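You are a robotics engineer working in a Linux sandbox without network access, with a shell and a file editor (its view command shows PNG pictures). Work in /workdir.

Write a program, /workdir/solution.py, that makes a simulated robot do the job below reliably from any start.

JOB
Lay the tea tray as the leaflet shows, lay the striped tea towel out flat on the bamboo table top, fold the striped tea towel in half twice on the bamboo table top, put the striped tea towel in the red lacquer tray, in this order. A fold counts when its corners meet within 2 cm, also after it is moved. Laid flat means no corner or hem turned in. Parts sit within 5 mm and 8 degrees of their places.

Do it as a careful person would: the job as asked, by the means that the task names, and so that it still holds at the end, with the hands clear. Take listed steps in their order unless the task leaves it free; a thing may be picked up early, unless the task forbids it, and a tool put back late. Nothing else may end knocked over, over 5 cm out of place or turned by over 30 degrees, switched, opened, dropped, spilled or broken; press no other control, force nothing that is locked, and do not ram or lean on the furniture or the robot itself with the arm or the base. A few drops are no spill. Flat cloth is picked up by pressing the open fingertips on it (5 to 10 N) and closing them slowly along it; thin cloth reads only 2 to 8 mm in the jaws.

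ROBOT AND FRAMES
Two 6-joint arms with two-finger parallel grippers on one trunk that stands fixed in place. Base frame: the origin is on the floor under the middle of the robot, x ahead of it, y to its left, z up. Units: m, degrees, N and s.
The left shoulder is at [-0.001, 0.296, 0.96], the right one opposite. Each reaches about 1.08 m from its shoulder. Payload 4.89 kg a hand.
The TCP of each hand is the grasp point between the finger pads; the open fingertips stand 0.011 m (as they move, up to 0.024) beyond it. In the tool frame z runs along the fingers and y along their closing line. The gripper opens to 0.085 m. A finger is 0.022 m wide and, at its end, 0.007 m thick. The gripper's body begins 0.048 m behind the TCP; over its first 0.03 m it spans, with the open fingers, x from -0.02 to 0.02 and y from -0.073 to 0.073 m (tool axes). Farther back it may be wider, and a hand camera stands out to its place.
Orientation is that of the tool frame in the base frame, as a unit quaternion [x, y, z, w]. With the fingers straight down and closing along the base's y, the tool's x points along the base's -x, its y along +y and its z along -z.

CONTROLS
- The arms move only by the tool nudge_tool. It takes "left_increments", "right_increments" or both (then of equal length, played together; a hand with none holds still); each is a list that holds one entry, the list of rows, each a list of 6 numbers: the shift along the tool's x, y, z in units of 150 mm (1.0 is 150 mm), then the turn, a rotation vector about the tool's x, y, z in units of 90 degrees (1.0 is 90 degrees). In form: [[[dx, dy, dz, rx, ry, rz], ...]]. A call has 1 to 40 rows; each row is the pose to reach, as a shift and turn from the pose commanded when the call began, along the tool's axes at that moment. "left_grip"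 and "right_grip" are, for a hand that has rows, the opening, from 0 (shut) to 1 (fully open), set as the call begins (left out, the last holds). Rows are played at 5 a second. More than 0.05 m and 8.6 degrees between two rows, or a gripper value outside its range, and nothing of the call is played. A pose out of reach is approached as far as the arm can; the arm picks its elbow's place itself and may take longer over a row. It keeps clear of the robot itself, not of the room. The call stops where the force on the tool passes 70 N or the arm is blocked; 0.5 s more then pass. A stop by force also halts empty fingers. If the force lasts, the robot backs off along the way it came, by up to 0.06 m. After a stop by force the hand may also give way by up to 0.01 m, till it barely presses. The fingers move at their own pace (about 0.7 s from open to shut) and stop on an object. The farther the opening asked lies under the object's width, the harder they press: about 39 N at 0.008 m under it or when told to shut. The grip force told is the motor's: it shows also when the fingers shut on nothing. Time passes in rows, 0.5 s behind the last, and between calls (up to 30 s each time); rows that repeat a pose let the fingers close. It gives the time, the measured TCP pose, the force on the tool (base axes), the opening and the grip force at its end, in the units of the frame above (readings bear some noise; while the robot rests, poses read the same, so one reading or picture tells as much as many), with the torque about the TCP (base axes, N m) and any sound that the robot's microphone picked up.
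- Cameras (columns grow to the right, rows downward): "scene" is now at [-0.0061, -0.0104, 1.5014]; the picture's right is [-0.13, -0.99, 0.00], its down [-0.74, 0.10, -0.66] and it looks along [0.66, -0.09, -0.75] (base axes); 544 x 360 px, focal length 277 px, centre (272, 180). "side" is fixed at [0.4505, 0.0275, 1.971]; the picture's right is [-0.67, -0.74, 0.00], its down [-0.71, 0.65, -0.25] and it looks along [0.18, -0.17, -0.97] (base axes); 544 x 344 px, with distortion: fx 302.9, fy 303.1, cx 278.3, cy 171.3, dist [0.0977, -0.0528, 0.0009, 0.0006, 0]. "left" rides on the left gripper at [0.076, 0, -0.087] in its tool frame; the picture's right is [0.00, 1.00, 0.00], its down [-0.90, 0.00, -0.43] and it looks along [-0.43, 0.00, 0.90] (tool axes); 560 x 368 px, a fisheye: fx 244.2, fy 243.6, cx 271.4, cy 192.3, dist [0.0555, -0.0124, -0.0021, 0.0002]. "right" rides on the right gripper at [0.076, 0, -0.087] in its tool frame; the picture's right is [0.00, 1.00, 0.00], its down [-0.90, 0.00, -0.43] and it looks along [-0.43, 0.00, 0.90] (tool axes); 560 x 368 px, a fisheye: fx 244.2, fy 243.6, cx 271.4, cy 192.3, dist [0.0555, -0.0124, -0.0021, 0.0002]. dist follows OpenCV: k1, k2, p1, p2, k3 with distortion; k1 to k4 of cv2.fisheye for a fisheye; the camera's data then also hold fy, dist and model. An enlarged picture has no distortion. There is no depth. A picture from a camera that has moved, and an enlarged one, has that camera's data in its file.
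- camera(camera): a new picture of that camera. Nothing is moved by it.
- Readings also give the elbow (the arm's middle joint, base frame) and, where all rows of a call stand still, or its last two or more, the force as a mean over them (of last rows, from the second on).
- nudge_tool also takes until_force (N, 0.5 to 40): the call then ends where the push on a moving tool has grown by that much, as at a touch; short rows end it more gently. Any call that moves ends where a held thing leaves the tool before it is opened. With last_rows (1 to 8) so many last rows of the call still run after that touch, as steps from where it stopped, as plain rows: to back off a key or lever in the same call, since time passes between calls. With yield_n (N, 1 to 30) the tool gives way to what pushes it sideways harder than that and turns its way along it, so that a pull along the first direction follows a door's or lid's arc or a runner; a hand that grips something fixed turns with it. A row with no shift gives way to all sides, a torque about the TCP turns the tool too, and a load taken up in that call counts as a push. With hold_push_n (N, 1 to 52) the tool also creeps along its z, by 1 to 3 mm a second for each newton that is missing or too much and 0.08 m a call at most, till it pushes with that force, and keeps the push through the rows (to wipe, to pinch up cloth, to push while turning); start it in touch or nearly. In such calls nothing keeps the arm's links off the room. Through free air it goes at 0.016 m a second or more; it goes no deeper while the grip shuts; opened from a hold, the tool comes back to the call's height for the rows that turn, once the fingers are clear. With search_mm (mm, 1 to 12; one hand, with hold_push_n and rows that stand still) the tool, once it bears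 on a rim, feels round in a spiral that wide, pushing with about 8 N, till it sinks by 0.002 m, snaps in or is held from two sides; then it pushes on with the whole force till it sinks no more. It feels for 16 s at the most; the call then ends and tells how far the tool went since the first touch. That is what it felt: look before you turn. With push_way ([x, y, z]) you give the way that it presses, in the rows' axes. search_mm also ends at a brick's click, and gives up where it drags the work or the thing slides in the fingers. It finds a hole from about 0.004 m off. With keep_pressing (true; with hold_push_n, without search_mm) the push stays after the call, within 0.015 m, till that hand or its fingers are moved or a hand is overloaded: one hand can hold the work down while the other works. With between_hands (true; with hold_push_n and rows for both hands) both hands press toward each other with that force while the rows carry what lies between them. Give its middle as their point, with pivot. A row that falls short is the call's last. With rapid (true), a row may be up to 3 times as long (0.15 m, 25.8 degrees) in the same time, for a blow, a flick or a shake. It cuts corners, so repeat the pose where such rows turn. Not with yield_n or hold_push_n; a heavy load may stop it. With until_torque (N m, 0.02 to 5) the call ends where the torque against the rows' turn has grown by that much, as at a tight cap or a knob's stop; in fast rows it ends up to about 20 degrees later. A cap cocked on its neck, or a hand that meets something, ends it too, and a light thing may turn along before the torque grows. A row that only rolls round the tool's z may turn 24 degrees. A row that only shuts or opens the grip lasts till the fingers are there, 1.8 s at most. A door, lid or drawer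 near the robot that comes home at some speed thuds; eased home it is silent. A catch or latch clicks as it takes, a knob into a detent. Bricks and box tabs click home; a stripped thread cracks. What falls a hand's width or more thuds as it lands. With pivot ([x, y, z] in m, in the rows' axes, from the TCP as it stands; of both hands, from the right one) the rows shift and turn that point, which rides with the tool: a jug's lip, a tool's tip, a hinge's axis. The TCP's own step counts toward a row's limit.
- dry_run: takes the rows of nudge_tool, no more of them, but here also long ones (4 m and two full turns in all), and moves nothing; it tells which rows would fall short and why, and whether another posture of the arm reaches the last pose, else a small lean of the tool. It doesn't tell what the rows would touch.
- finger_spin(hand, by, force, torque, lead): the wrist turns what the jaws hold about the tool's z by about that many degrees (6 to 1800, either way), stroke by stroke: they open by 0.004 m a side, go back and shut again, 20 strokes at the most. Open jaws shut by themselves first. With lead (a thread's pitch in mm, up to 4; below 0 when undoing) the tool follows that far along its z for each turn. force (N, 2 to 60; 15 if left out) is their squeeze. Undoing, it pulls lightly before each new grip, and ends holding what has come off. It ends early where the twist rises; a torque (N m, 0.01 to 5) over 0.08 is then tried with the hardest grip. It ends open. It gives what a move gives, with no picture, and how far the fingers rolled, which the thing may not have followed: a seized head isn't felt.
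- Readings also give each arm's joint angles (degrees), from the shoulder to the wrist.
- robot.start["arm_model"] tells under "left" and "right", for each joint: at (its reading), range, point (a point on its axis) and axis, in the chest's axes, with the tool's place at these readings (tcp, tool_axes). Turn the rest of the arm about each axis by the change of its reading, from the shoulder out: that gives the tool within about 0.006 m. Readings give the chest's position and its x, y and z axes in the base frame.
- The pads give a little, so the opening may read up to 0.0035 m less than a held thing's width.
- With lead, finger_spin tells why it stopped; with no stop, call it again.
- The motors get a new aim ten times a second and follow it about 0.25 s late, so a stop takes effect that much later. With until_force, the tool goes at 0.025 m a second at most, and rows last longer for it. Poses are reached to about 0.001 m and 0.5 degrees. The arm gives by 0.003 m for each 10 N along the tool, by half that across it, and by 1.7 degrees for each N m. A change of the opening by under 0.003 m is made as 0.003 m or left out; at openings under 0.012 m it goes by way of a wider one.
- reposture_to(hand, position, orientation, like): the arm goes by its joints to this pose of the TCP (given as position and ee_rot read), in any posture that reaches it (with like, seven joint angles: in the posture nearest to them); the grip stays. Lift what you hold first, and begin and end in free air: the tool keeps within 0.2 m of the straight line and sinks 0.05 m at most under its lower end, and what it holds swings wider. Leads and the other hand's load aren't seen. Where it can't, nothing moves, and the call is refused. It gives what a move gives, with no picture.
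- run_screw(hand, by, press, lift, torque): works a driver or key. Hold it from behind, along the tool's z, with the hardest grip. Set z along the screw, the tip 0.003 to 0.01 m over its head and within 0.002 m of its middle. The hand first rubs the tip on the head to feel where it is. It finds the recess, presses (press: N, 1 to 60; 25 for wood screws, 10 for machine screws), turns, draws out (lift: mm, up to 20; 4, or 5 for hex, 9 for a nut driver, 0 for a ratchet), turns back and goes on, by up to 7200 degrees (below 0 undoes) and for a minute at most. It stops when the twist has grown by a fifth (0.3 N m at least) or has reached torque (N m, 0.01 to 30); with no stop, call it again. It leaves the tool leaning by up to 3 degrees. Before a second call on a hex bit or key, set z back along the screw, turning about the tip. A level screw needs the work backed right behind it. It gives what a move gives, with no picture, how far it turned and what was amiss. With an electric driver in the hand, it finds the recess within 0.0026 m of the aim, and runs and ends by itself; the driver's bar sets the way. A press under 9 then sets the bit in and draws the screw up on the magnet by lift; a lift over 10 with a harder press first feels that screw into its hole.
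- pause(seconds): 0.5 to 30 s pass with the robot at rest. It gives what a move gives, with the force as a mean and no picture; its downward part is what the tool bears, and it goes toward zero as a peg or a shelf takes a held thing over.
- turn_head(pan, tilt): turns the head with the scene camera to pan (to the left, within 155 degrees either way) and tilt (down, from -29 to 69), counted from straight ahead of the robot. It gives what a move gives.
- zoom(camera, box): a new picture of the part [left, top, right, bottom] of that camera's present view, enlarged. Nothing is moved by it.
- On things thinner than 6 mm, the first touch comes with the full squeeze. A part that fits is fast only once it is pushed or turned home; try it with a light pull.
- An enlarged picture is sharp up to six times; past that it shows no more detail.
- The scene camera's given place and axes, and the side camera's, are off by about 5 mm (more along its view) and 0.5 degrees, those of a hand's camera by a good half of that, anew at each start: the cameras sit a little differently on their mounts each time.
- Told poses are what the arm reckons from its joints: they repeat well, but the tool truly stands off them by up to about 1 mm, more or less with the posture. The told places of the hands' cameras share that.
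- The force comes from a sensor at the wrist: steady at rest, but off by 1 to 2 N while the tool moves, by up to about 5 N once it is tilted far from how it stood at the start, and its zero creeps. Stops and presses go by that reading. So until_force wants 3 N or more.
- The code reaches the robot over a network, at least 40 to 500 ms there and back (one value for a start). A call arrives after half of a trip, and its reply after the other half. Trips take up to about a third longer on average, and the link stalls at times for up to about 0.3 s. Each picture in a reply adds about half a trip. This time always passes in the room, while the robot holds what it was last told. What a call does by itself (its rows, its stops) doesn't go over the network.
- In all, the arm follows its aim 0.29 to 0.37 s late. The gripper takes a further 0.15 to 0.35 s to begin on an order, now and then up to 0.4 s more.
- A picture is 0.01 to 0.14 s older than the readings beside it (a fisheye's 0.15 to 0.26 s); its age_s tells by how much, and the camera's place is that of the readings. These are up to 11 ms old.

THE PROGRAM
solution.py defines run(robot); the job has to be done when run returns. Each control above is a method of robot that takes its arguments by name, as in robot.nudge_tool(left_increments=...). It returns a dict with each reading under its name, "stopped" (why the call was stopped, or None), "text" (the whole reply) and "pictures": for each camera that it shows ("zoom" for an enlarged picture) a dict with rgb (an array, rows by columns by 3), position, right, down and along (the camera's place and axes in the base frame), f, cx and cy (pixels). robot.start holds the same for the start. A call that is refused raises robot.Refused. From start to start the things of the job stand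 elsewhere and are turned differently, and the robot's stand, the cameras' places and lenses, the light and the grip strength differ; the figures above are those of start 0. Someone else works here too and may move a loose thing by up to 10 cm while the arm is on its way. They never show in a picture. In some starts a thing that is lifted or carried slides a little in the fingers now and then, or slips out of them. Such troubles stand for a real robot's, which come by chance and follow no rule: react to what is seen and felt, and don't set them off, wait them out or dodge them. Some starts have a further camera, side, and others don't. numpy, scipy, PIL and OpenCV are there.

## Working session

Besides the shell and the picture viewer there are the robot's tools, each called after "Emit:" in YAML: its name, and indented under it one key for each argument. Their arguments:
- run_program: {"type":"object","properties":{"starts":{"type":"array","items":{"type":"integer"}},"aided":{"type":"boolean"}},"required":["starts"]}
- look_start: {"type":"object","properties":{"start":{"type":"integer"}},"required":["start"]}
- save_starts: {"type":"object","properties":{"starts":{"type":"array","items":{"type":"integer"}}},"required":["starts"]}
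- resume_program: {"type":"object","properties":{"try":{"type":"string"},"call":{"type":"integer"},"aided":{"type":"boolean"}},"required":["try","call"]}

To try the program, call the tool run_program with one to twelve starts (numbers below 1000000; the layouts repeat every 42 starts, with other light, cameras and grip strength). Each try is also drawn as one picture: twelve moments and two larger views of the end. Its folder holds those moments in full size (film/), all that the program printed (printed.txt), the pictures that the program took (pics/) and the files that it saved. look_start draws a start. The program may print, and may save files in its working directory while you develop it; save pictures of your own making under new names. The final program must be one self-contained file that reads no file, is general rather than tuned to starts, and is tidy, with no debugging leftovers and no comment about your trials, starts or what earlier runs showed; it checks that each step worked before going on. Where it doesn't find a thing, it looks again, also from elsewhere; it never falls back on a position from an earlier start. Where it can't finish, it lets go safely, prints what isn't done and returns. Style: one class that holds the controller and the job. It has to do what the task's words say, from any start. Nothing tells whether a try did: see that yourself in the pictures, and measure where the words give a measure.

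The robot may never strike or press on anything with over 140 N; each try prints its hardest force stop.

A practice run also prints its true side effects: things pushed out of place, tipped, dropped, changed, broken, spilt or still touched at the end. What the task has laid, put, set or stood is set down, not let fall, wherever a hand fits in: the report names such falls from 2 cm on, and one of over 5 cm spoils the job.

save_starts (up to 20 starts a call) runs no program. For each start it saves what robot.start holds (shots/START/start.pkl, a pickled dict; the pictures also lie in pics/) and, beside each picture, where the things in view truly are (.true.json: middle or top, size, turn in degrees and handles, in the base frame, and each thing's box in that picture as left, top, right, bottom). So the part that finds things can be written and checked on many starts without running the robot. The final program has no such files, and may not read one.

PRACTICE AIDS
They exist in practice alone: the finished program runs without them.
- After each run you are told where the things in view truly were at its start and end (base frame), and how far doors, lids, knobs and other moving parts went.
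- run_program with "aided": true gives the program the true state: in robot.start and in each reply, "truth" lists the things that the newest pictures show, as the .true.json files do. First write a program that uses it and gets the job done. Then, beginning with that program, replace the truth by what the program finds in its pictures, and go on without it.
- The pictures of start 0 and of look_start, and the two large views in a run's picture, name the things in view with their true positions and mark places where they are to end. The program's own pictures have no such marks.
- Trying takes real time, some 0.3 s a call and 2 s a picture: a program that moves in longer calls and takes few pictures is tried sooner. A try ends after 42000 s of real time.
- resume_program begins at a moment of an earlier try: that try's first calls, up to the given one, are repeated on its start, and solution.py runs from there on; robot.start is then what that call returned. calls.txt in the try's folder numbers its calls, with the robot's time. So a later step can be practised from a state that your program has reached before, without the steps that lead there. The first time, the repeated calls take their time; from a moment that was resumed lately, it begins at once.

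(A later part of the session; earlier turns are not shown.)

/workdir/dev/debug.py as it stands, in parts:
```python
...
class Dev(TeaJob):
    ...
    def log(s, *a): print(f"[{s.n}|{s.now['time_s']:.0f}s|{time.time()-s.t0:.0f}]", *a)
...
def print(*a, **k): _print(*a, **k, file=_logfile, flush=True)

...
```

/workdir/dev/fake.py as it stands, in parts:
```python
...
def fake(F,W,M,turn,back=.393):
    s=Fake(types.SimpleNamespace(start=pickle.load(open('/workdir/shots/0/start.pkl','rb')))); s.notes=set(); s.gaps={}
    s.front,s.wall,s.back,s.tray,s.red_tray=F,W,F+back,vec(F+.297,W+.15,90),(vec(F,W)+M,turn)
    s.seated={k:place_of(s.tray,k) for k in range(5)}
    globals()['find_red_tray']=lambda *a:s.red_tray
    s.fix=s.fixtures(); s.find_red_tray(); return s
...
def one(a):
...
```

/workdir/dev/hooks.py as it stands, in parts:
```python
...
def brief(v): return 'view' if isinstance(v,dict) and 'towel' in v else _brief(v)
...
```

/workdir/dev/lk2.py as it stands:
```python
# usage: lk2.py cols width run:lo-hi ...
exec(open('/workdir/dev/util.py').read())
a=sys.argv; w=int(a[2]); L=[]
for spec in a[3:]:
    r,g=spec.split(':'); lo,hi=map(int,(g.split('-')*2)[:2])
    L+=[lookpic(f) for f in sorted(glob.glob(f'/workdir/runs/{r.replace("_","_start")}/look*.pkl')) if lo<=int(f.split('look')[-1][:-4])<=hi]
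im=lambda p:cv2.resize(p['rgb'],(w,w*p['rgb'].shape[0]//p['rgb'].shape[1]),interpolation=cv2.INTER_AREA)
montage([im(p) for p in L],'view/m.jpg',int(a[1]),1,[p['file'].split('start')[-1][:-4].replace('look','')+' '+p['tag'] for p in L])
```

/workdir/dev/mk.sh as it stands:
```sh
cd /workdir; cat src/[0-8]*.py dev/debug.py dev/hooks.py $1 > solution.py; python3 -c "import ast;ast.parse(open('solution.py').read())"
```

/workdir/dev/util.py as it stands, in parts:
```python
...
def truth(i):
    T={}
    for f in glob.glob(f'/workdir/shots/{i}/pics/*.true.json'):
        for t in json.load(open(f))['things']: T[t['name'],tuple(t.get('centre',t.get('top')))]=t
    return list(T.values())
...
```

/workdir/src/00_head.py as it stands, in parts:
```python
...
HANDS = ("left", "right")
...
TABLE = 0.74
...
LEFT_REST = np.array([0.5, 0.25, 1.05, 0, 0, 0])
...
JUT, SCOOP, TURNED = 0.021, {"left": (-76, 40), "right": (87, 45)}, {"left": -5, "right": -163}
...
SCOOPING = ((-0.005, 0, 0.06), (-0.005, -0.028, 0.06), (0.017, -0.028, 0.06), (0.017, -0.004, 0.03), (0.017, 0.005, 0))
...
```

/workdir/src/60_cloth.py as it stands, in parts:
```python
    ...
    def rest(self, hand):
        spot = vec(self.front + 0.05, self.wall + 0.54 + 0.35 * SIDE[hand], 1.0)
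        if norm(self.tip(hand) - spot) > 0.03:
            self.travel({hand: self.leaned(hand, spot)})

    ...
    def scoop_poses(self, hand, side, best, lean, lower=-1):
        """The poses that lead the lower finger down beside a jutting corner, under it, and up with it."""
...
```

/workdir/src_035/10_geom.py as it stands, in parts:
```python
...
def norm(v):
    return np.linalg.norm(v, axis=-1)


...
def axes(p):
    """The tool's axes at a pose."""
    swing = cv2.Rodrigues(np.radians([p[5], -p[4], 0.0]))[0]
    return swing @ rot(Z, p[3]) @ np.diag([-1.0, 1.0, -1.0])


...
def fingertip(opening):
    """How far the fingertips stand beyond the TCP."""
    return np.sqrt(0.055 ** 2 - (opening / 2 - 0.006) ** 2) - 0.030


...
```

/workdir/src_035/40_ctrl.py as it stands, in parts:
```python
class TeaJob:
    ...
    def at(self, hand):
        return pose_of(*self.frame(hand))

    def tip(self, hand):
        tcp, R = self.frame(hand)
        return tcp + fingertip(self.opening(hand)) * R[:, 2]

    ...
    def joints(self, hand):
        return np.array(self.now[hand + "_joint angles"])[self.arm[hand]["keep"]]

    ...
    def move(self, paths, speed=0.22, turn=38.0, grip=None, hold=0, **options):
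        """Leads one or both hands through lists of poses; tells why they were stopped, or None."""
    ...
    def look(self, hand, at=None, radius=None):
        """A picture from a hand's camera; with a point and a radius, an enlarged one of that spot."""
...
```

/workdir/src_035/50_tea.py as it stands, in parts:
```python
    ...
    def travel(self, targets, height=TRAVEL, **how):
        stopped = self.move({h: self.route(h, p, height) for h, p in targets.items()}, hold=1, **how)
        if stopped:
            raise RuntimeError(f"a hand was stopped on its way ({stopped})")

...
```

```bash
cd /workdir; python3 dev/lk2.py 4 400 035_21:421-436; sed -n 422,434p runs/035_start21/calls.txt | tr '\n' ';'; cat dev/fake.py | head -50
```

```text
422 1052.6 s nudge_tool;423 1054.4 s nudge_tool;424 1056.3 s nudge_tool;425 1058.5 s nudge_tool;426 1060.5 s nudge_tool;427 1063.6 s nudge_tool;428 1065.2 s nudge_tool;429 1066.8 s nudge_tool;430 1069.2 s nudge_tool;431 1071.7 s nudge_tool;432 1074.1 s nudge_tool;433 1077.1 s nudge_tool;434 1077.2 s zoom;exec(open('/workdir/dev/util.py').read())
exec(compile(''.join(open(f).read() for f in sorted(glob.glob('/workdir/src/[4-8]*.py'))),'job','exec'))
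import types,traceback
class Fake(TeaJob):
    def play(s,rows,grip=None,**o):
        s.now=dict(s.now); who=[f.name for f in traceback.extract_stack() if f.filename=='job'][:2]
        for k in list(range(0,len(next(iter(rows.values()))),3))+[-1]:
            for h,P in rows.items():
                j=s.posture(h,P[k])
                if j is None:
                    j=s.joints(h)
                    s.notes.add((h,*who,str((P[k]-vec(s.front,s.lane,TABLE,0,0,0)).round(2).tolist())))
                J=np.array(s.now[h+'_joint angles']); J[s.arm[h]['keep']]=j
                s.now.update({h+'_position':P[k][:3],h+'_ee_rot':Rotation.from_matrix(axes(P[k])).as_quat(),h+'_joint angles':J})
                if grip is not None: s.now[h+'_gripper_width']=max(grip,.003)
            B=[np.vstack([arm_balls(s.arm[h],s.joints(h)),np.c_[s.frame(h)[0]+hand_hull(s.opening(h))@s.frame(h)[1].T,np.zeros(len(hand_hull(0)))]]) for h in HANDS]
            for h,b in zip(HANDS,B):
                m,t=s.red_tray; over=(np.abs((b[:,:2]-m)@rot(Z,t)[:2,:2])<RED_TRAY/2+.003).all(1); b=b[norm(b[:,:3]-s.tip(h))>.0]
                far=norm(b[:,:3]-s.tip(h))>.06; top=np.maximum(TABLE+.018*over,map_height(s.fix,b[:,:3]))
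                c=(np.hypot(np.maximum(s.front-b[:,0],0),np.maximum(b[:,2]-top,0))-b[:,3])[far].min()
                w=forward(s.arm[h],s.joints(h))[2][4]
                if w[0]<.25 and w[2]<.865: s.gaps[('body',h,*who)]=min(round(w[2],3),s.gaps.get(('body',h,*who),1))
                w=s.wall_room(h,s.at(h),s.opening(h))
                if w is not None and w<.012: s.gaps[('wall',h,*who)]=min(round(w,3),s.gaps.get(('wall',h,*who),1))
                if c<.015: s.gaps[('room',h,*who)]=min(round(c,3),s.gaps.get(('room',h,*who),1))
            g=(norm(B[0][:,None,:3]-B[1][None,:,:3])-B[0][:,3:]-B[1][:,3]).min()
            if g<.012: s.gaps[tuple(who)]=min(round(g,3),s.gaps.get(tuple(who),1))
    def look(s,*a): return None
def fake(F,W,M,turn,back=.393):
    s=Fake(types.SimpleNamespace(start=pickle.load(open('/workdir/shots/0/start.pkl','rb')))); s.notes=set(); s.gaps={}
    s.front,s.wall,s.back,s.tray,s.red_tray=F,W,F+back,vec(F+.297,W+.15,90),(vec(F,W)+M,turn)
    s.seated={k:place_of(s.tray,k) for k in range(5)}
    globals()['find_red_tray']=lambda *a:s.red_tray
    s.fix=s.fixtures(); s.find_red_tray(); return s
def rect(c,size,a=0): return c+np.array([(-1,-1),(1,-1),(1,1),(-1,1)])*size/2@rot(Z,a)[:2,:2].T
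def one(a):
    s=fake(*a); F=s.front; c=rect(vec(F+.198,s.lane),TOWEL); out=[]
    def t(name,f):
        try: r=f(); return r
        except RuntimeError as e: out.append((name,str(e)))
    for w,idx in ((-X,(3,0)),(X,(2,1))):
        ends={h:(c[i],-SIDE[h]*Y[:2],-w[:2]) for h,i in zip(HANDS,idx)}
        y=t('edge',lambda:s.take_edge(ends)); out.append([s.at(h)[3:].round().tolist() for h in HANDS])
        if y: t('lay',lambda:(s.lay_flat if w[0]<0 else s.draw_over_edge)(y))
        t('look',lambda:s.look_down(vec(F+.2,s.lane+.03),.47,.31))
    s.take_edge({h:(c[i],-SIDE[h]*Y[:2],X[:2]) for h,i in zip(HANDS,(3,0))}); t('doubled',s.lay_doubled)
    for k in range(4): t('stroke',lambda:s.stroke_out(c,k)); out.append(s.at('left' if k>1 else 'right')[3:].round().tolist())
    nxt=iter([rect(vec(F+.195,s.lane+.045),TOWEL/(1,2)),rect(vec(F+.18,s.lane+.02),TOWEL/2),rect(s.red_tray[0]-.235*towards(a[3]+90),TOWEL[::-1]/2,a[3])])
    s.folded=lambda size:(s.look_down(vec(F+.2,s.lane+.03),.47,.31),next(nxt))[1]
    s.look_down(vec(F+.2,s.lane+.03),.47,.31)
```

View /workdir/view/m.jpg

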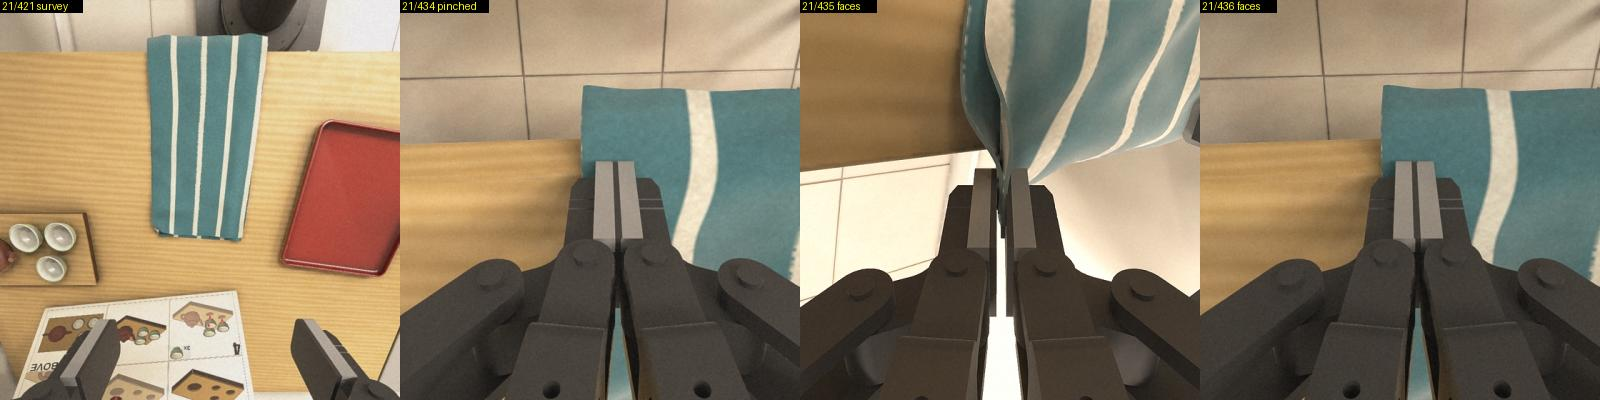

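```bash
cd /workdir && tail -n +51 dev/fake.py; cat > dev/t45.py <<'E'
src=open('/workdir/dev/fake.py').read().split('def one(a)')[0]; exec(src)
for i in range(32):
    t=[x for x in truth(i) if x['name']=='bamboo table top'][0]; c=t.get('centre',t.get('top')); print((i,round(c[0]-.345,3),round(c[1]-.465,3)),end=' ')
print()
for F in (.333,.383):
  for W in (-.585,-.635,-.685):
    s=fake(F,W,(.2,.77),0); print('F',F,'W',W,'lane',round(s.lane-W,3))
    for lean in (45,35):
        row=[]
        for off in (-.08,-.06,-.04,-.02,0,.02,.04,.06,.08,.12):
            try:
                P=s.scoop_poses('right',s.lane+off-.089,87,lean); p=P[-1]; tip=p[:3]+fingertip(0)*axes(p)[:,2]
                row.append('%3d/%2d'%(p[3]+90,1000*(F-tip[0])))
            except RuntimeError: row.append('  --  ')
        print('  R lean',lean,' '.join(row))
    row=[]
    for off in (-.08,-.06,-.04,-.02,0,.02,.04,.06,.08,.12):
        try:
            P=s.scoop_poses('left',s.lane+off+.089,*SCOOP['left']); p=P[-1]; tip=p[:3]+fingertip(0)*axes(p)[:,2]
            row.append('%3d/%2d'%(p[3]+90,1000*(F-tip[0])))
        except RuntimeError: row.append('  --  ')
    print('  L        ',' '.join(row))
E
cd dev && python3 t45.py
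```

```text
    globals()['towel_view']=globals()['lies_as']=lambda *a:1
    t('fold',lambda:s.put_in_tray(s.fold_across(s.fold_lengthwise(c))))
    for h in HANDS: s.rest(h)
    return a,out,s.notes,s.gaps
if __name__=='__main__':
    import multiprocessing as mp
    A=[(F,W,M,t) for F,W in ((.335,-.585),(.535,-.69)) for M,t in (((.31,.8),-5),((.23,.76),-24))]
    for r in mp.Pool(2).imap(one,A): print(str(r).replace('np.float64','').replace('.0,',',').replace('.0]',']'))
(0, 0.489, -0.585) (1, 0.439, -0.585) (2, 0.439, -0.585) Traceback (most recent call last):
  File "/workdir/dev/t45.py", line 3, in <module>
    t=[x for x in truth(i) if x['name']=='bamboo table top'][0]; c=t.get('centre',t.get('top')); print((i,round(c[0]-.345,3),round(c[1]-.465,3)),end=' ')
      ~~~~~~~~~~~~~~~~~~~~~~~~~~~~~~~~~~~~~~~~~~~~~~~~~~~~~~^^^
IndexError: list index out of range
```

```bash
cd /workdir/dev && sed -i "s/    t=\[x for x in truth(i) if x\['name'\]=='bamboo table top'\]\[0\]; c=/    for t in [x for x in truth(i) if x['name']=='bamboo table top'][:1]: c=/" t45.py && python3 t45.py
```

```text
(0, 0.489, -0.585) (1, 0.439, -0.585) (2, 0.439, -0.585) (4, 0.439, -0.585) (5, 0.539, -0.685) (6, 0.539, -0.685) (7, 0.439, -0.585) (8, 0.439, -0.685) (9, 0.439, -0.585) (10, 0.439, -0.585) (11, 0.439, -0.585) (12, 0.439, -0.585) (13, 0.389, -0.635) (14, 0.489, -0.635) (15, 0.439, -0.585) (16, 0.439, -0.585) (17, 0.539, -0.635) (18, 0.439, -0.635) (19, 0.489, -0.635) (20, 0.489, -0.635) (21, 0.339, -0.685) (22, 0.439, -0.585) (23, 0.489, -0.635) (24, 0.389, -0.585) (25, 0.439, -0.585) (26, 0.539, -0.635) (27, 0.439, -0.685) (28, 0.489, -0.635) (29, 0.389, -0.635) (30, 0.439, -0.585) (31, 0.539, -0.635) 
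F 0.333 W -0.585 lane 0.462
  R lean 45   --   105/13   --     --     --   105/13 103/13 101/13  97/13  87/12
  R lean 35   --     --     --     --   105/14 103/14  97/13  91/13  87/12  87/12
  L         -76/11 -76/11 -76/11 -76/11 -76/11 -76/11 -76/11 -76/11 -76/11 -76/11
F 0.333 W -0.635 lane 0.462
  R lean 45  97/13 101/13 103/13 105/13   --     --     --   105/13 105/13  99/13
  R lean 35   --     --     --     --     --     --     --   105/14 101/13  87/12
  L         -76/11 -76/11 -76/11 -76/11 -76/11 -76/11 -76/11 -76/11 -76/11 -76/11
F 0.333 W -0.685 lane 0.462
  R lean 45  87/12  91/13  95/13  99/13 103/13 105/13 105/13   --     --   105/13
  R lean 35  99/13 103/14 105/14   --     --     --     --     --     --   103/14
  L         -76/11 -76/11 -76/11 -76/11 -76/11 -76/11 -76/11 -76/11 -76/11 -76/11
F 0.383 W -0.585 lane 0.462
  R lean 45   --    87/12  87/12  87/12  87/12  87/12  87/12  87/12  87/12  87/12
  R lean 35  87/12  87/12  87/12  87/12  87/12  87/12  87/12  87/12  87/12  87/12
  L         -76/11 -76/11 -76/11 -76/11 -76/11 -76/11 -76/11 -76/11 -76/11 -76/11
F 0.383 W -0.635 lane 0.462
  R lean 45  87/12  87/12  87/12  87/12  87/12  87/12  87/12  87/12  87/12  87/12
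  R lean 35  87/12  87/12  87/12  87/12  87/12  87/12  87/12  87/12  87/12  87/12
  L         -76/11 -76/11 -76/11 -76/11 -76/11 -76/11 -76/11 -76/11 -76/11 -76/11
F 0.383 W -0.685 lane 0.462
  R lean 45  87/12  87/12  87/12  87/12  87/12  87/12  87/12  87/12  87/12  87/12
  R lean 35  87/12  87/12  87/12  87/12  87/12  87/12  87/12  87/12  87/12  87/12
  L         -76/11 -76/11 -76/11 -76/11 -76/11 -76/11 -76/11 -76/11 -76/11 -76/11
```

```bash
cd /workdir/dev && python3 - <<'E'
src=open('/workdir/dev/fake.py').read().split('def one(a)')[0]; exec(src)
for F in (.333,):
  for W in (-.585,-.635,-.685):
    s=fake(F,W,(.2,.77),0); print('F',F,'W',W,'lane',round(s.lane-W,3))
    for lean in (25,30,50,55,60,65,70):
        row=[]
        for off in (-.04,-.02,0,.02,.04,.06):
            try:
                P=s.scoop_poses('right',s.lane+off-.089,87,lean); p=P[-1]; tip=p[:3]+fingertip(0)*axes(p)[:,2]
                row.append('%3d/%2d'%(p[3]+90,1000*(F-tip[0])))
            except (RuntimeError,ValueError): row.append('  --  ')
        print('  R lean',lean,' '.join(row))
E
```

```text
F 0.333 W -0.585 lane 0.462
  R lean 25   --     --    99/13  87/12  87/12  87/12
  R lean 30   --     --   105/14  99/13  91/13  87/12
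  R lean 50 105/13 105/13 105/13 105/13 103/13 103/13
  R lean 55   --   103/13 101/13 101/13 101/13 101/13
  R lean 60   --     --     --   103/49  99/41  99/41
  R lean 65   --     --     --     --   105/53  99/41
  R lean 70   --     --     --     --     --   105/52
F 0.333 W -0.635 lane 0.462
  R lean 25   --     --     --     --   103/14  95/13
  R lean 30   --     --     --     --     --   103/14
  R lean 50  99/13 101/13 103/13 105/13 105/13 105/13
  R lean 55  93/13  97/13  99/13  99/13 101/13 101/13
  R lean 60   --    95/32  93/28  95/32  97/37  97/37
  R lean 65   --     --   105/53  99/41  95/32  93/28
  R lean 70   --     --     --     --   105/52  99/40
F 0.333 W -0.685 lane 0.462
  R lean 25   --     --     --     --     --     --  
  R lean 30   --     --     --     --     --     --  
  R lean 50  89/12  93/13  97/13 101/13 103/13 105/13
  R lean 55  87/12  87/12  91/13  95/13  97/13  99/13
  R lean 60  87/16  87/16  87/16  89/19  93/28  95/32
  R lean 65  87/16  87/16  87/16  87/16  87/16  89/19
  R lean 70   --     --    99/40  95/32  91/24  89/19
```

```bash
cd /workdir && python3 -c "
import pickle;print({k:v for k,v in pickle.load(open('runs/035_start21/state421.pkl','rb')).items() if k in('front','wall','lane','back','tray','red_tray')})"; cat > dev/e21.py <<'E'
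def run(robot):
    global S
    s=S=Dev(robot); s.front,s.wall=0.3335,-0.686
    s.travel({'left':LEFT_REST}); s.rest('left'); s.rest('right')
    P={'left':s.scoop_poses('left',s.wall+.578,*SCOOP['left']),'right':s.scoop_poses('right',s.wall+.404,*SCOOP['right'])}
    s.travel({h: way[0] for h, way in P.items()}, TABLE + 0.1, grip=.06)
    for stage, (_, _, opening) in enumerate(SCOOPING):
        if stage: s.move({h: [way[stage]] for h, way in P.items()}, speed=0.05, grip=opening, hold=stage - 1)
        for h in HANDS: s.log(stage,h,brief(P[h][stage]),(s.at(h)-P[h][stage]).round(4),s.opening(h),s.joints(h),s.now[h+'_force'],[(k,v) for k,v in s.now.items() if 'reach' in k or 'short' in k])
    s.look('right',s.tip('right'),.06)
E
sh dev/mk.sh dev/e21.py
```

```text
{'wall': np.float64(-0.6890000000000001), 'front': np.float64(0.335), 'back': np.float64(0.730631088733747), 'tray': array([ 0.63463109, -0.53613351, 90.05754806]), 'red_tray': (array([0.55681121, 0.0696971 ]), -7.8001861572265625), 'lane': np.float64(-0.2385336532042994)}
```

Emit:
run_program:
  starts: [21]
  aided: true

```text
start 21: the program ran to its end; ended at 21 s after 9 calls; force stops 0; side effects: none; picture: runs/043_start21/film.png
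truly, at the start (base frame, m): clay teapot middle [0.506, -0.584, 0.767], turned -85.0 degrees; teapot lid middle [0.388, -0.628, 0.754], turned -165.0 degrees; small tea cup middle [0.395, -0.541, 0.756], turned -163.0 degrees; small tea cup middle [0.419, -0.425, 0.756], turned 107.0 degrees; small tea cup middle [0.521, -0.302, 0.756], turned -112.0 degrees; striped tea towel middle [0.554, -0.164, 0.76], its own corners [[0.585, -0.063, 0.741], [0.518, -0.161, 0.741], [0.548, -0.278, 0.741], [0.66, -0.086, 0.741]], 23% lying open; bamboo table top top [0.684, -0.22, 0.74], turned -90.0 degrees; towel tray top [0.555, 0.069, 0.744], turned -98.0 degrees; red lacquer tray middle [0.555, 0.069, 0.749], turned -98.0 degrees; tea tray middle [0.634, -0.535, 0.751], turned -90.0 degrees; leaflet middle [0.843, -0.333, 0.873], turned -84.0 degrees
truly, at the end (base frame, m): clay teapot middle [0.506, -0.584, 0.767], turned -85.0 degrees; teapot lid middle [0.388, -0.628, 0.754], turned -165.0 degrees; small tea cup middle [0.395, -0.541, 0.756], turned -163.0 degrees; small tea cup middle [0.419, -0.425, 0.756], turned 107.0 degrees; small tea cup middle [0.521, -0.302, 0.756], turned -112.0 degrees; striped tea towel middle [0.554, -0.164, 0.76], its own corners [[0.585, -0.063, 0.741], [0.518, -0.161, 0.741], [0.548, -0.278, 0.741], [0.66, -0.086, 0.741]], 23% lying open; bamboo table top top [0.684, -0.22, 0.74], turned -90.0 degrees; towel tray top [0.555, 0.069, 0.744], turned -98.0 degrees; red lacquer tray middle [0.555, 0.069, 0.749], turned -98.0 degrees; tea tray middle [0.634, -0.535, 0.751], turned -90.0 degrees
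```

```bash
cd /workdir && cat runs/043_start21/printed.txt | sed 's/  */ /g' | cut -c1-300
```

```text
(no output)
```

```bash
cd /workdir && cat runs/043_start21/log.txt | sed 's/  */ /g' | cut -c1-300
```

```text
[4|13s|15] 0 left [0.3234, -0.1131, 0.7742, -166.0, 9.6769, -38.8118] [-0.002 0.0004 -0.0003 -0.5661 -0.3991 0.0073] 0.0605 [ 41.9 39.4 130.3 204.2 68.6 -117.9] [0.1, -1.0, 0.9] []
[4|13s|15] 0 right [0.314, -0.2798, 0.775, 15.0, -11.6469, 43.4667] [ 0.0004 -0.0008 -0.0001 0.1729 -0.0638 -0.0705] 0.0605 [-31.5 9.7 153.1 126.8 60.9 -56.3] [0.4, -1.3, 1.1] []
[5|15s|17] 1 left [0.3234, -0.1131, 0.7462, -166.0, 9.6769, -38.8118] [ 0.0001 0.0004 0.0002 -0.0675 -0.1098 0.0437] 0.0605 [ 41.9 44.2 129.3 208.1 68.9 -117.4] [-1.1, -1.1, 0.6] []
[5|15s|17] 1 right [0.2889, -0.2798, 0.747, 15.0, -11.6469, 43.4667] [ 0. 0.0003 -0.0006 0.05 -0.0312 0.053 ] 0.0605 [-34.5 16.3 157.8 136.8 62.6 -58.9] [0.8, -1.4, 0.9] []
[6|17s|19] 2 left [0.3234, -0.1351, 0.7462, -166.0, 9.6769, -38.8118] [ 0.0005 -0.0002 -0.0006 0.5372 0.3075 0.2571] 0.0605 [ 44.2 45. 125.9 206.4 70.5 -115. ] [-0.3, -0.2, 0.0] []
[6|17s|19] 2 right [0.2889, -0.2578, 0.747, 15.0, -11.6469, 43.4667] [-0.0005 -0.0004 0. 0.05 -0.0188 -0.0524] 0.0605 [-30.2 16.9 158.3 139.9 60.1 -55. ] [0.3, -1.7, 0.3] []
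[7|19s|22] 3 left [0.3198, -0.121, 0.7642, -166.0, 9.6769, -38.8118] [-0.0003 0.0001 -0. 0.0535 0.0458 0.0738] 0.0304 [ 43. 41.3 129. 205.3 69.6 -116.5] [-0.3, -0.7, 0.4] []
[7|19s|22] 3 right [0.3176, -0.2713, 0.7638, 15.0, -11.6469, 43.4667] [-0. -0.0003 0.0001 0.05 0.085 0.0698] 0.0304 [-29.5 13.3 153.2 131.4 59.7 -54.4] [0.3, -0.9, 0.9] []
[8|21s|25] 4 left [0.3183, -0.1096, 0.7639, -166.0, 9.6769, -38.8118] [ 0. -0.0002 0.0005 -0.1739 0.3519 -0.161 ] 0.0 [ 42.1 41.2 130.8 207.1 69.2 -117.4] [-0.4, -1.0, 0.6] []
[8|21s|25] 4 right [0.3241, -0.2819, 0.7624, 15.0, -11.6469, 43.4667] [ 0.0002 0.0004 -0.0002 -0.4421 0.2664 0.141 ] 0.0 [-30.8 14.1 152.2 130.9 60.2 -55.1] [-0.1, -1.1, 0.6] []
```

```bash
cd /workdir; cat > dev/f2.py <<'E'
import re,glob,ast,sys,numpy as np
for pat in sys.argv[2:]:
  for f in sorted(glob.glob(f'/workdir/runs/{pat}_start*/log.txt')):
    L=open(f).read().split('\n')
    for i,l in enumerate(L):
        if 'TOWEL check'+sys.argv[1] in l and 'SHEET' in L[i+1]:
            c=np.array(ast.literal_eval(re.search(r'\[\[.*\]\]',l)[0])); D=np.linalg.norm(c[:,None]-c,axis=-1); D2=np.linalg.norm((c[:,None]-c)[...,:2],axis=-1)
            if sys.argv[1]=='1': D=np.sort(D,1)[:,1]; D2=np.sort(D2,1)[:,1]
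            print(f.split('/')[-2].replace('start',''),l[1:].split('|')[0],'3D %d 2D %d'%(D.max(),D2.max()),c[0,:2],(c[1:]-c[0]*(1,1,0)).tolist(),c[0,2],re.sub(r'\.0\b|,','',L[i+1].split('SHEET')[1]))
E
python3 dev/f2.py 2 033 035 04[0-2] | sed 's/, / /g'
```

```text
033_2 251 3D 15 2D 14 [270 596] [[-5 -1 10] [9 -4 5] [7 -6 8]] 1  True ([149 179 148 182] 0.0038 [3 4 5 1]) area 1.027
033_2 262 3D 18 2D 16 [213 468] [[0 6 12] [-9 -8 5] [-10 -4 8]] 1  True ([179 151 182 148] 0.0038 [4 6 1 3]) area 1.036
033_2 276 3D 12 2D 12 [284 723] [[0 5 15] [-7 -5 12] [-7 0 15]] 5  True ([179 154 176 147] 0.0034 [2 5 2 3]) area 1.027
033_24 406 3D 19 2D 11 [276 600] [[-3 2 1] [1 -9 16] [-3 -5 4]] 2  True ([147 177 146 183] 0.0026 [3 2 3 2]) area 1.016
033_24 417 3D 20 2D 12 [242 460] [[2 2 1] [-10 0 17] [-5 4 4]] 2  True ([178 150 182 148] 0.0031 [2 4 1 3]) area 1.030
033_24 431 3D 16 2D 7 [233 723] [[1 2 5] [-6 2 20] [-4 -1 8]] 6  True ([175 153 178 149] 0.002 [3 2 1 2]) area 1.024
033_29 221 3D 14 2D 9 [284 602] [[-9 -4 12] [0 -3 10] [-6 -6 13]] 1  True ([148 181 146 181] 0.0036 [5 2 5 1]) area 1.023
033_29 232 3D 14 2D 9 [335 470] [[-3 9 12] [-5 0 11] [-5 6 13]] 1  True ([177 150 183 149] 0.004 [3 2 1 3]) area 1.037
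033_29 246 3D 36 2D 35 [368 714] [[-2 8 15] [-4 1 15] [6 35 11]] 5  False ([180 166 175 153] 0.0045 [2 6 6 5]) area 1.081
035_0 254 3D 16 2D 10 [283 590] [[-8 -2 8] [-8 7 14] [1 3 7]] 1  True ([138 186 143 177] 0.0022 [2 11 6 1]) area 0.977
035_0 265 3D 15 2D 10 [244 471] [[-2 8 8] [7 7 13] [2 -2 6]] 1  True ([187 145 176 138] 0.0025 [10 7 1 1]) area 0.989
035_0 282 3D 20 2D 17 [232 718] [[-2 13 11] [6 16 17] [2 7 10]] 5  True ([181 148 170 143] 0.0018 [11 7 3 3]) area 0.979
035_10 211 3D 21 2D 15 [281 598] [[-6 -1 12] [-6 -3 13] [-13 -8 16]] 1  True ([148 178 147 179] 0.0011 [3 2 1 2]) area 1.016
035_10 222 3D 18 2D 13 [312 468] [[-1 6 13] [-3 5 14] [-6 12 14]] 1  True ([178 149 180 148] 0.0014 [2 1 2 3]) area 1.024
035_10 239 3D 36 2D 36 [340 708] [[0 5 16] [-3 3 16] [4 36 12]] 5  False ([177 166 175 152] 0.0026 [2 3 8 4]) area 1.075
035_13 226 3D 13 2D 6 [278 579] [[-6 0 5] [-1 4 7] [-5 1 14]] 1  True ([149 183 147 180] 0.0013 [1 8 1 2]) area 1.029
035_13 237 3D 13 2D 7 [188 451] [[3 5 5] [4 -2 7] [3 4 13]] 1  True ([183 151 180 151] 0.0015 [8 1 3 1]) area 1.050
035_13 254 3D 26 2D 24 [283 679] [[4 5 8] [5 1 10] [14 20 14]] 5  True ([184 158 170 150] 0.0011 [3 5 2 2]) area 1.046
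035_13 464 3D 22 2D 12 [275 584] [[-2 1 5] [5 -7 10] [-1 -11 21]] 1  True ([146 182 145 182] 0.0024 [4 2 5 1]) area 1.026
035_13 475 3D 22 2D 11 [199 456] [[1 1 5] [-10 -3 9] [-10 5 20]] 1  True ([185 152 181 149] 0.0021 [5 8 1 4]) area 1.055
035_13 492 3D 24 2D 21 [282 676] [[4 4 9] [-8 3 10] [4 21 16]] 5  True ([175 159 177 156] 0.002 [4 4 2 6]) area 1.061
035_19 247 3D 15 2D 13 [270 585] [[-4 -3 11] [9 -6 3] [7 -7 8]] 1  True ([149 178 150 183] 0.0015 [4 3 7 2]) area 1.034
035_19 258 3D 17 2D 14 [255 468] [[-3 5 11] [-7 -9 2] [-7 -7 8]] 1  True ([180 152 183 149] 0.0019 [3 8 1 4]) area 1.049
035_19 275 3D 13 2D 13 [250 717] [[-3 5 15] [-8 -7 10] [-7 -3 13]] 5  True ([176 153 181 147] 0.0014 [3 4 2 5]) area 1.031
035_19 448 3D 15 2D 7 [279 586] [[-5 -6 15] [0 -2 1] [-3 -3 3]] 4  True ([147 177 148 181] 0.0018 [2 3 3 2]) area 1.018
035_19 459 3D 15 2D 8 [255 465] [[-6 6 15] [-1 1 1] [-3 4 3]] 3  True ([178 149 183 149] 0.0019 [3 4 3 2]) area 1.036
035_19 476 3D 13 2D 8 [248 715] [[-4 7 17] [-1 3 5] [-2 5 7]] 7  True ([176 153 179 148] 0.0018 [2 4 2 2]) area 1.025
035_26 337 3D 14 2D 10 [275 604] [[-1 -4 11] [9 0 2] [7 1 4]] 9  True ([148 175 146 181] 0.0012 [3 2 3 2]) area 1.007
035_26 348 3D 12 2D 9 [227 475] [[-3 1 11] [-1 -8 3] [0 -7 5]] 8  True ([176 150 180 148] 0.0011 [2 3 2 2]) area 1.019
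035_26 365 3D 32 2D 31 [250 701] [[5 26 13] [1 -5 6] [1 -3 8]] 10  False ([174 166 173 152] 0.0027 [3 3 6 3]) area 1.055
035_3 207 3D 17 2D 13 [286 592] [[-10 -2 12] [-1 -6 8] [-11 -8 12]] 1  True ([149 180 148 180] 0.0014 [4 3 3 1]) area 1.027
035_3 218 3D 17 2D 14 [262 462] [[-3 11 13] [-6 0 8] [-9 11 12]] 1  True ([181 150 179 149] 0.0013 [2 3 1 3]) area 1.036
035_3 235 3D 32 2D 32 [250 698] [[-1 10 16] [-7 0 12] [-1 32 10]] 5  False ([176 167 174 153] 0.003 [2 3 6 3]) area 1.080
035_3 449 3D 14 2D 8 [276 604] [[-4 -6 12] [1 -8 12] [-2 -8 13]] 1  True ([148 179 151 181] 0.0016 [4 1 3 3]) area 1.033
035_3 460 3D 14 2D 8 [262 465] [[-6 4 12] [-8 -1 11] [-8 3 13]] 1  True ([179 152 181 148] 0.0013 [2 3 1 3]) area 1.035
035_5 244 3D 15 2D 11 [282 599] [[-4 -1 6] [-3 0 8] [-11 -3 12]] 1  True ([149 177 148 180] 0.0015 [3 3 3 2]) area 1.023
035_5 255 3D 14 2D 10 [233 447] [[1 3 6] [1 3 7] [1 10 12]] 1  True ([179 150 180 148] 0.0009 [2 2 2 2]) area 1.028
035_5 272 3D 35 2D 35 [302 671] [[1 2 10] [-1 2 12] [15 32 10]] 5  False ([180 167 175 153] 0.0033 [1 5 7 4]) area 1.084
035_8 205 3D 16 2D 10 [280 614] [[-7 0 1] [1 -7 13] [-2 -1 7]] 1  True ([148 176 147 181] 0.0019 [2 3 4 2]) area 1.018
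035_8 216 3D 15 2D 10 [214 486] [[1 6 1] [-7 0 13] [-1 2 6]] 1  True ([177 149 182 150] 0.0021 [2 4 2 2]) area 1.031
035_8 233 3D 61 2D 60 [227 712] [[-1 3 5] [31 51 5] [-2 0 13]] 6  False ([201 172 178 146] 0.0233 [2 26 4 0]) area 1.123
040_3 210 3D 17 2D 13 [286 592] [[-10 -2 12] [-1 -6 8] [-11 -8 12]] 1  True ([149 181 148 180] 0.0014 [3 3 3 2]) area 1.032
040_3 219 3D 17 2D 13 [125 594] [[-10 -1 12] [-1 -5 8] [-11 -7 12]] 1  True ([144 181 146 180] 0.0228 [2 4 3 7]) area 0.998
041_3 210 3D 17 2D 13 [286 592] [[-10 -2 12] [-1 -6 8] [-11 -8 12]] 1  True ([149 181 148 180] 0.0014 [3 3 3 2]) area 1.032
041_3 219 3D 18 2D 14 [ 41 557] [[0 -11 11] [5 -1 7] [6 -13 13]] 1  True ([179 150 181 150] 0.0012 [3 3 4 2]) area 1.039
041_3 228 3D 20 2D 13 [-18 557] [[-3 -11 7] [3 0 4] [1 -13 9]] -7  True ([171 150 168 151] 0.0015 [3 4 2 2]) area 0.983
042_3 210 3D 17 2D 13 [286 592] [[-10 -2 12] [-1 -6 8] [-11 -8 12]] 1  True ([149 181 148 180] 0.0014 [3 3 3 2]) area 1.032
042_3 219 3D 19 2D 14 [ 71 525] [[2 -10 11] [5 0 7] [7 -13 13]] 1  True ([179 149 181 152] 0.0011 [2 4 4 3]) area 1.040
042_3 228 3D 20 2D 13 [-17 539] [[-2 -11 8] [4 0 5] [2 -13 10]] -6  True ([172 150 168 151] 0.0015 [3 3 2 1]) area 0.986
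042_3 245 3D 15 2D 14 [224 860] [[-9 2 16] [2 -2 16] [-12 0 15]] 5  True ([148 180 152 181] 0.0024 [2 2 3 2]) area 1.038
```

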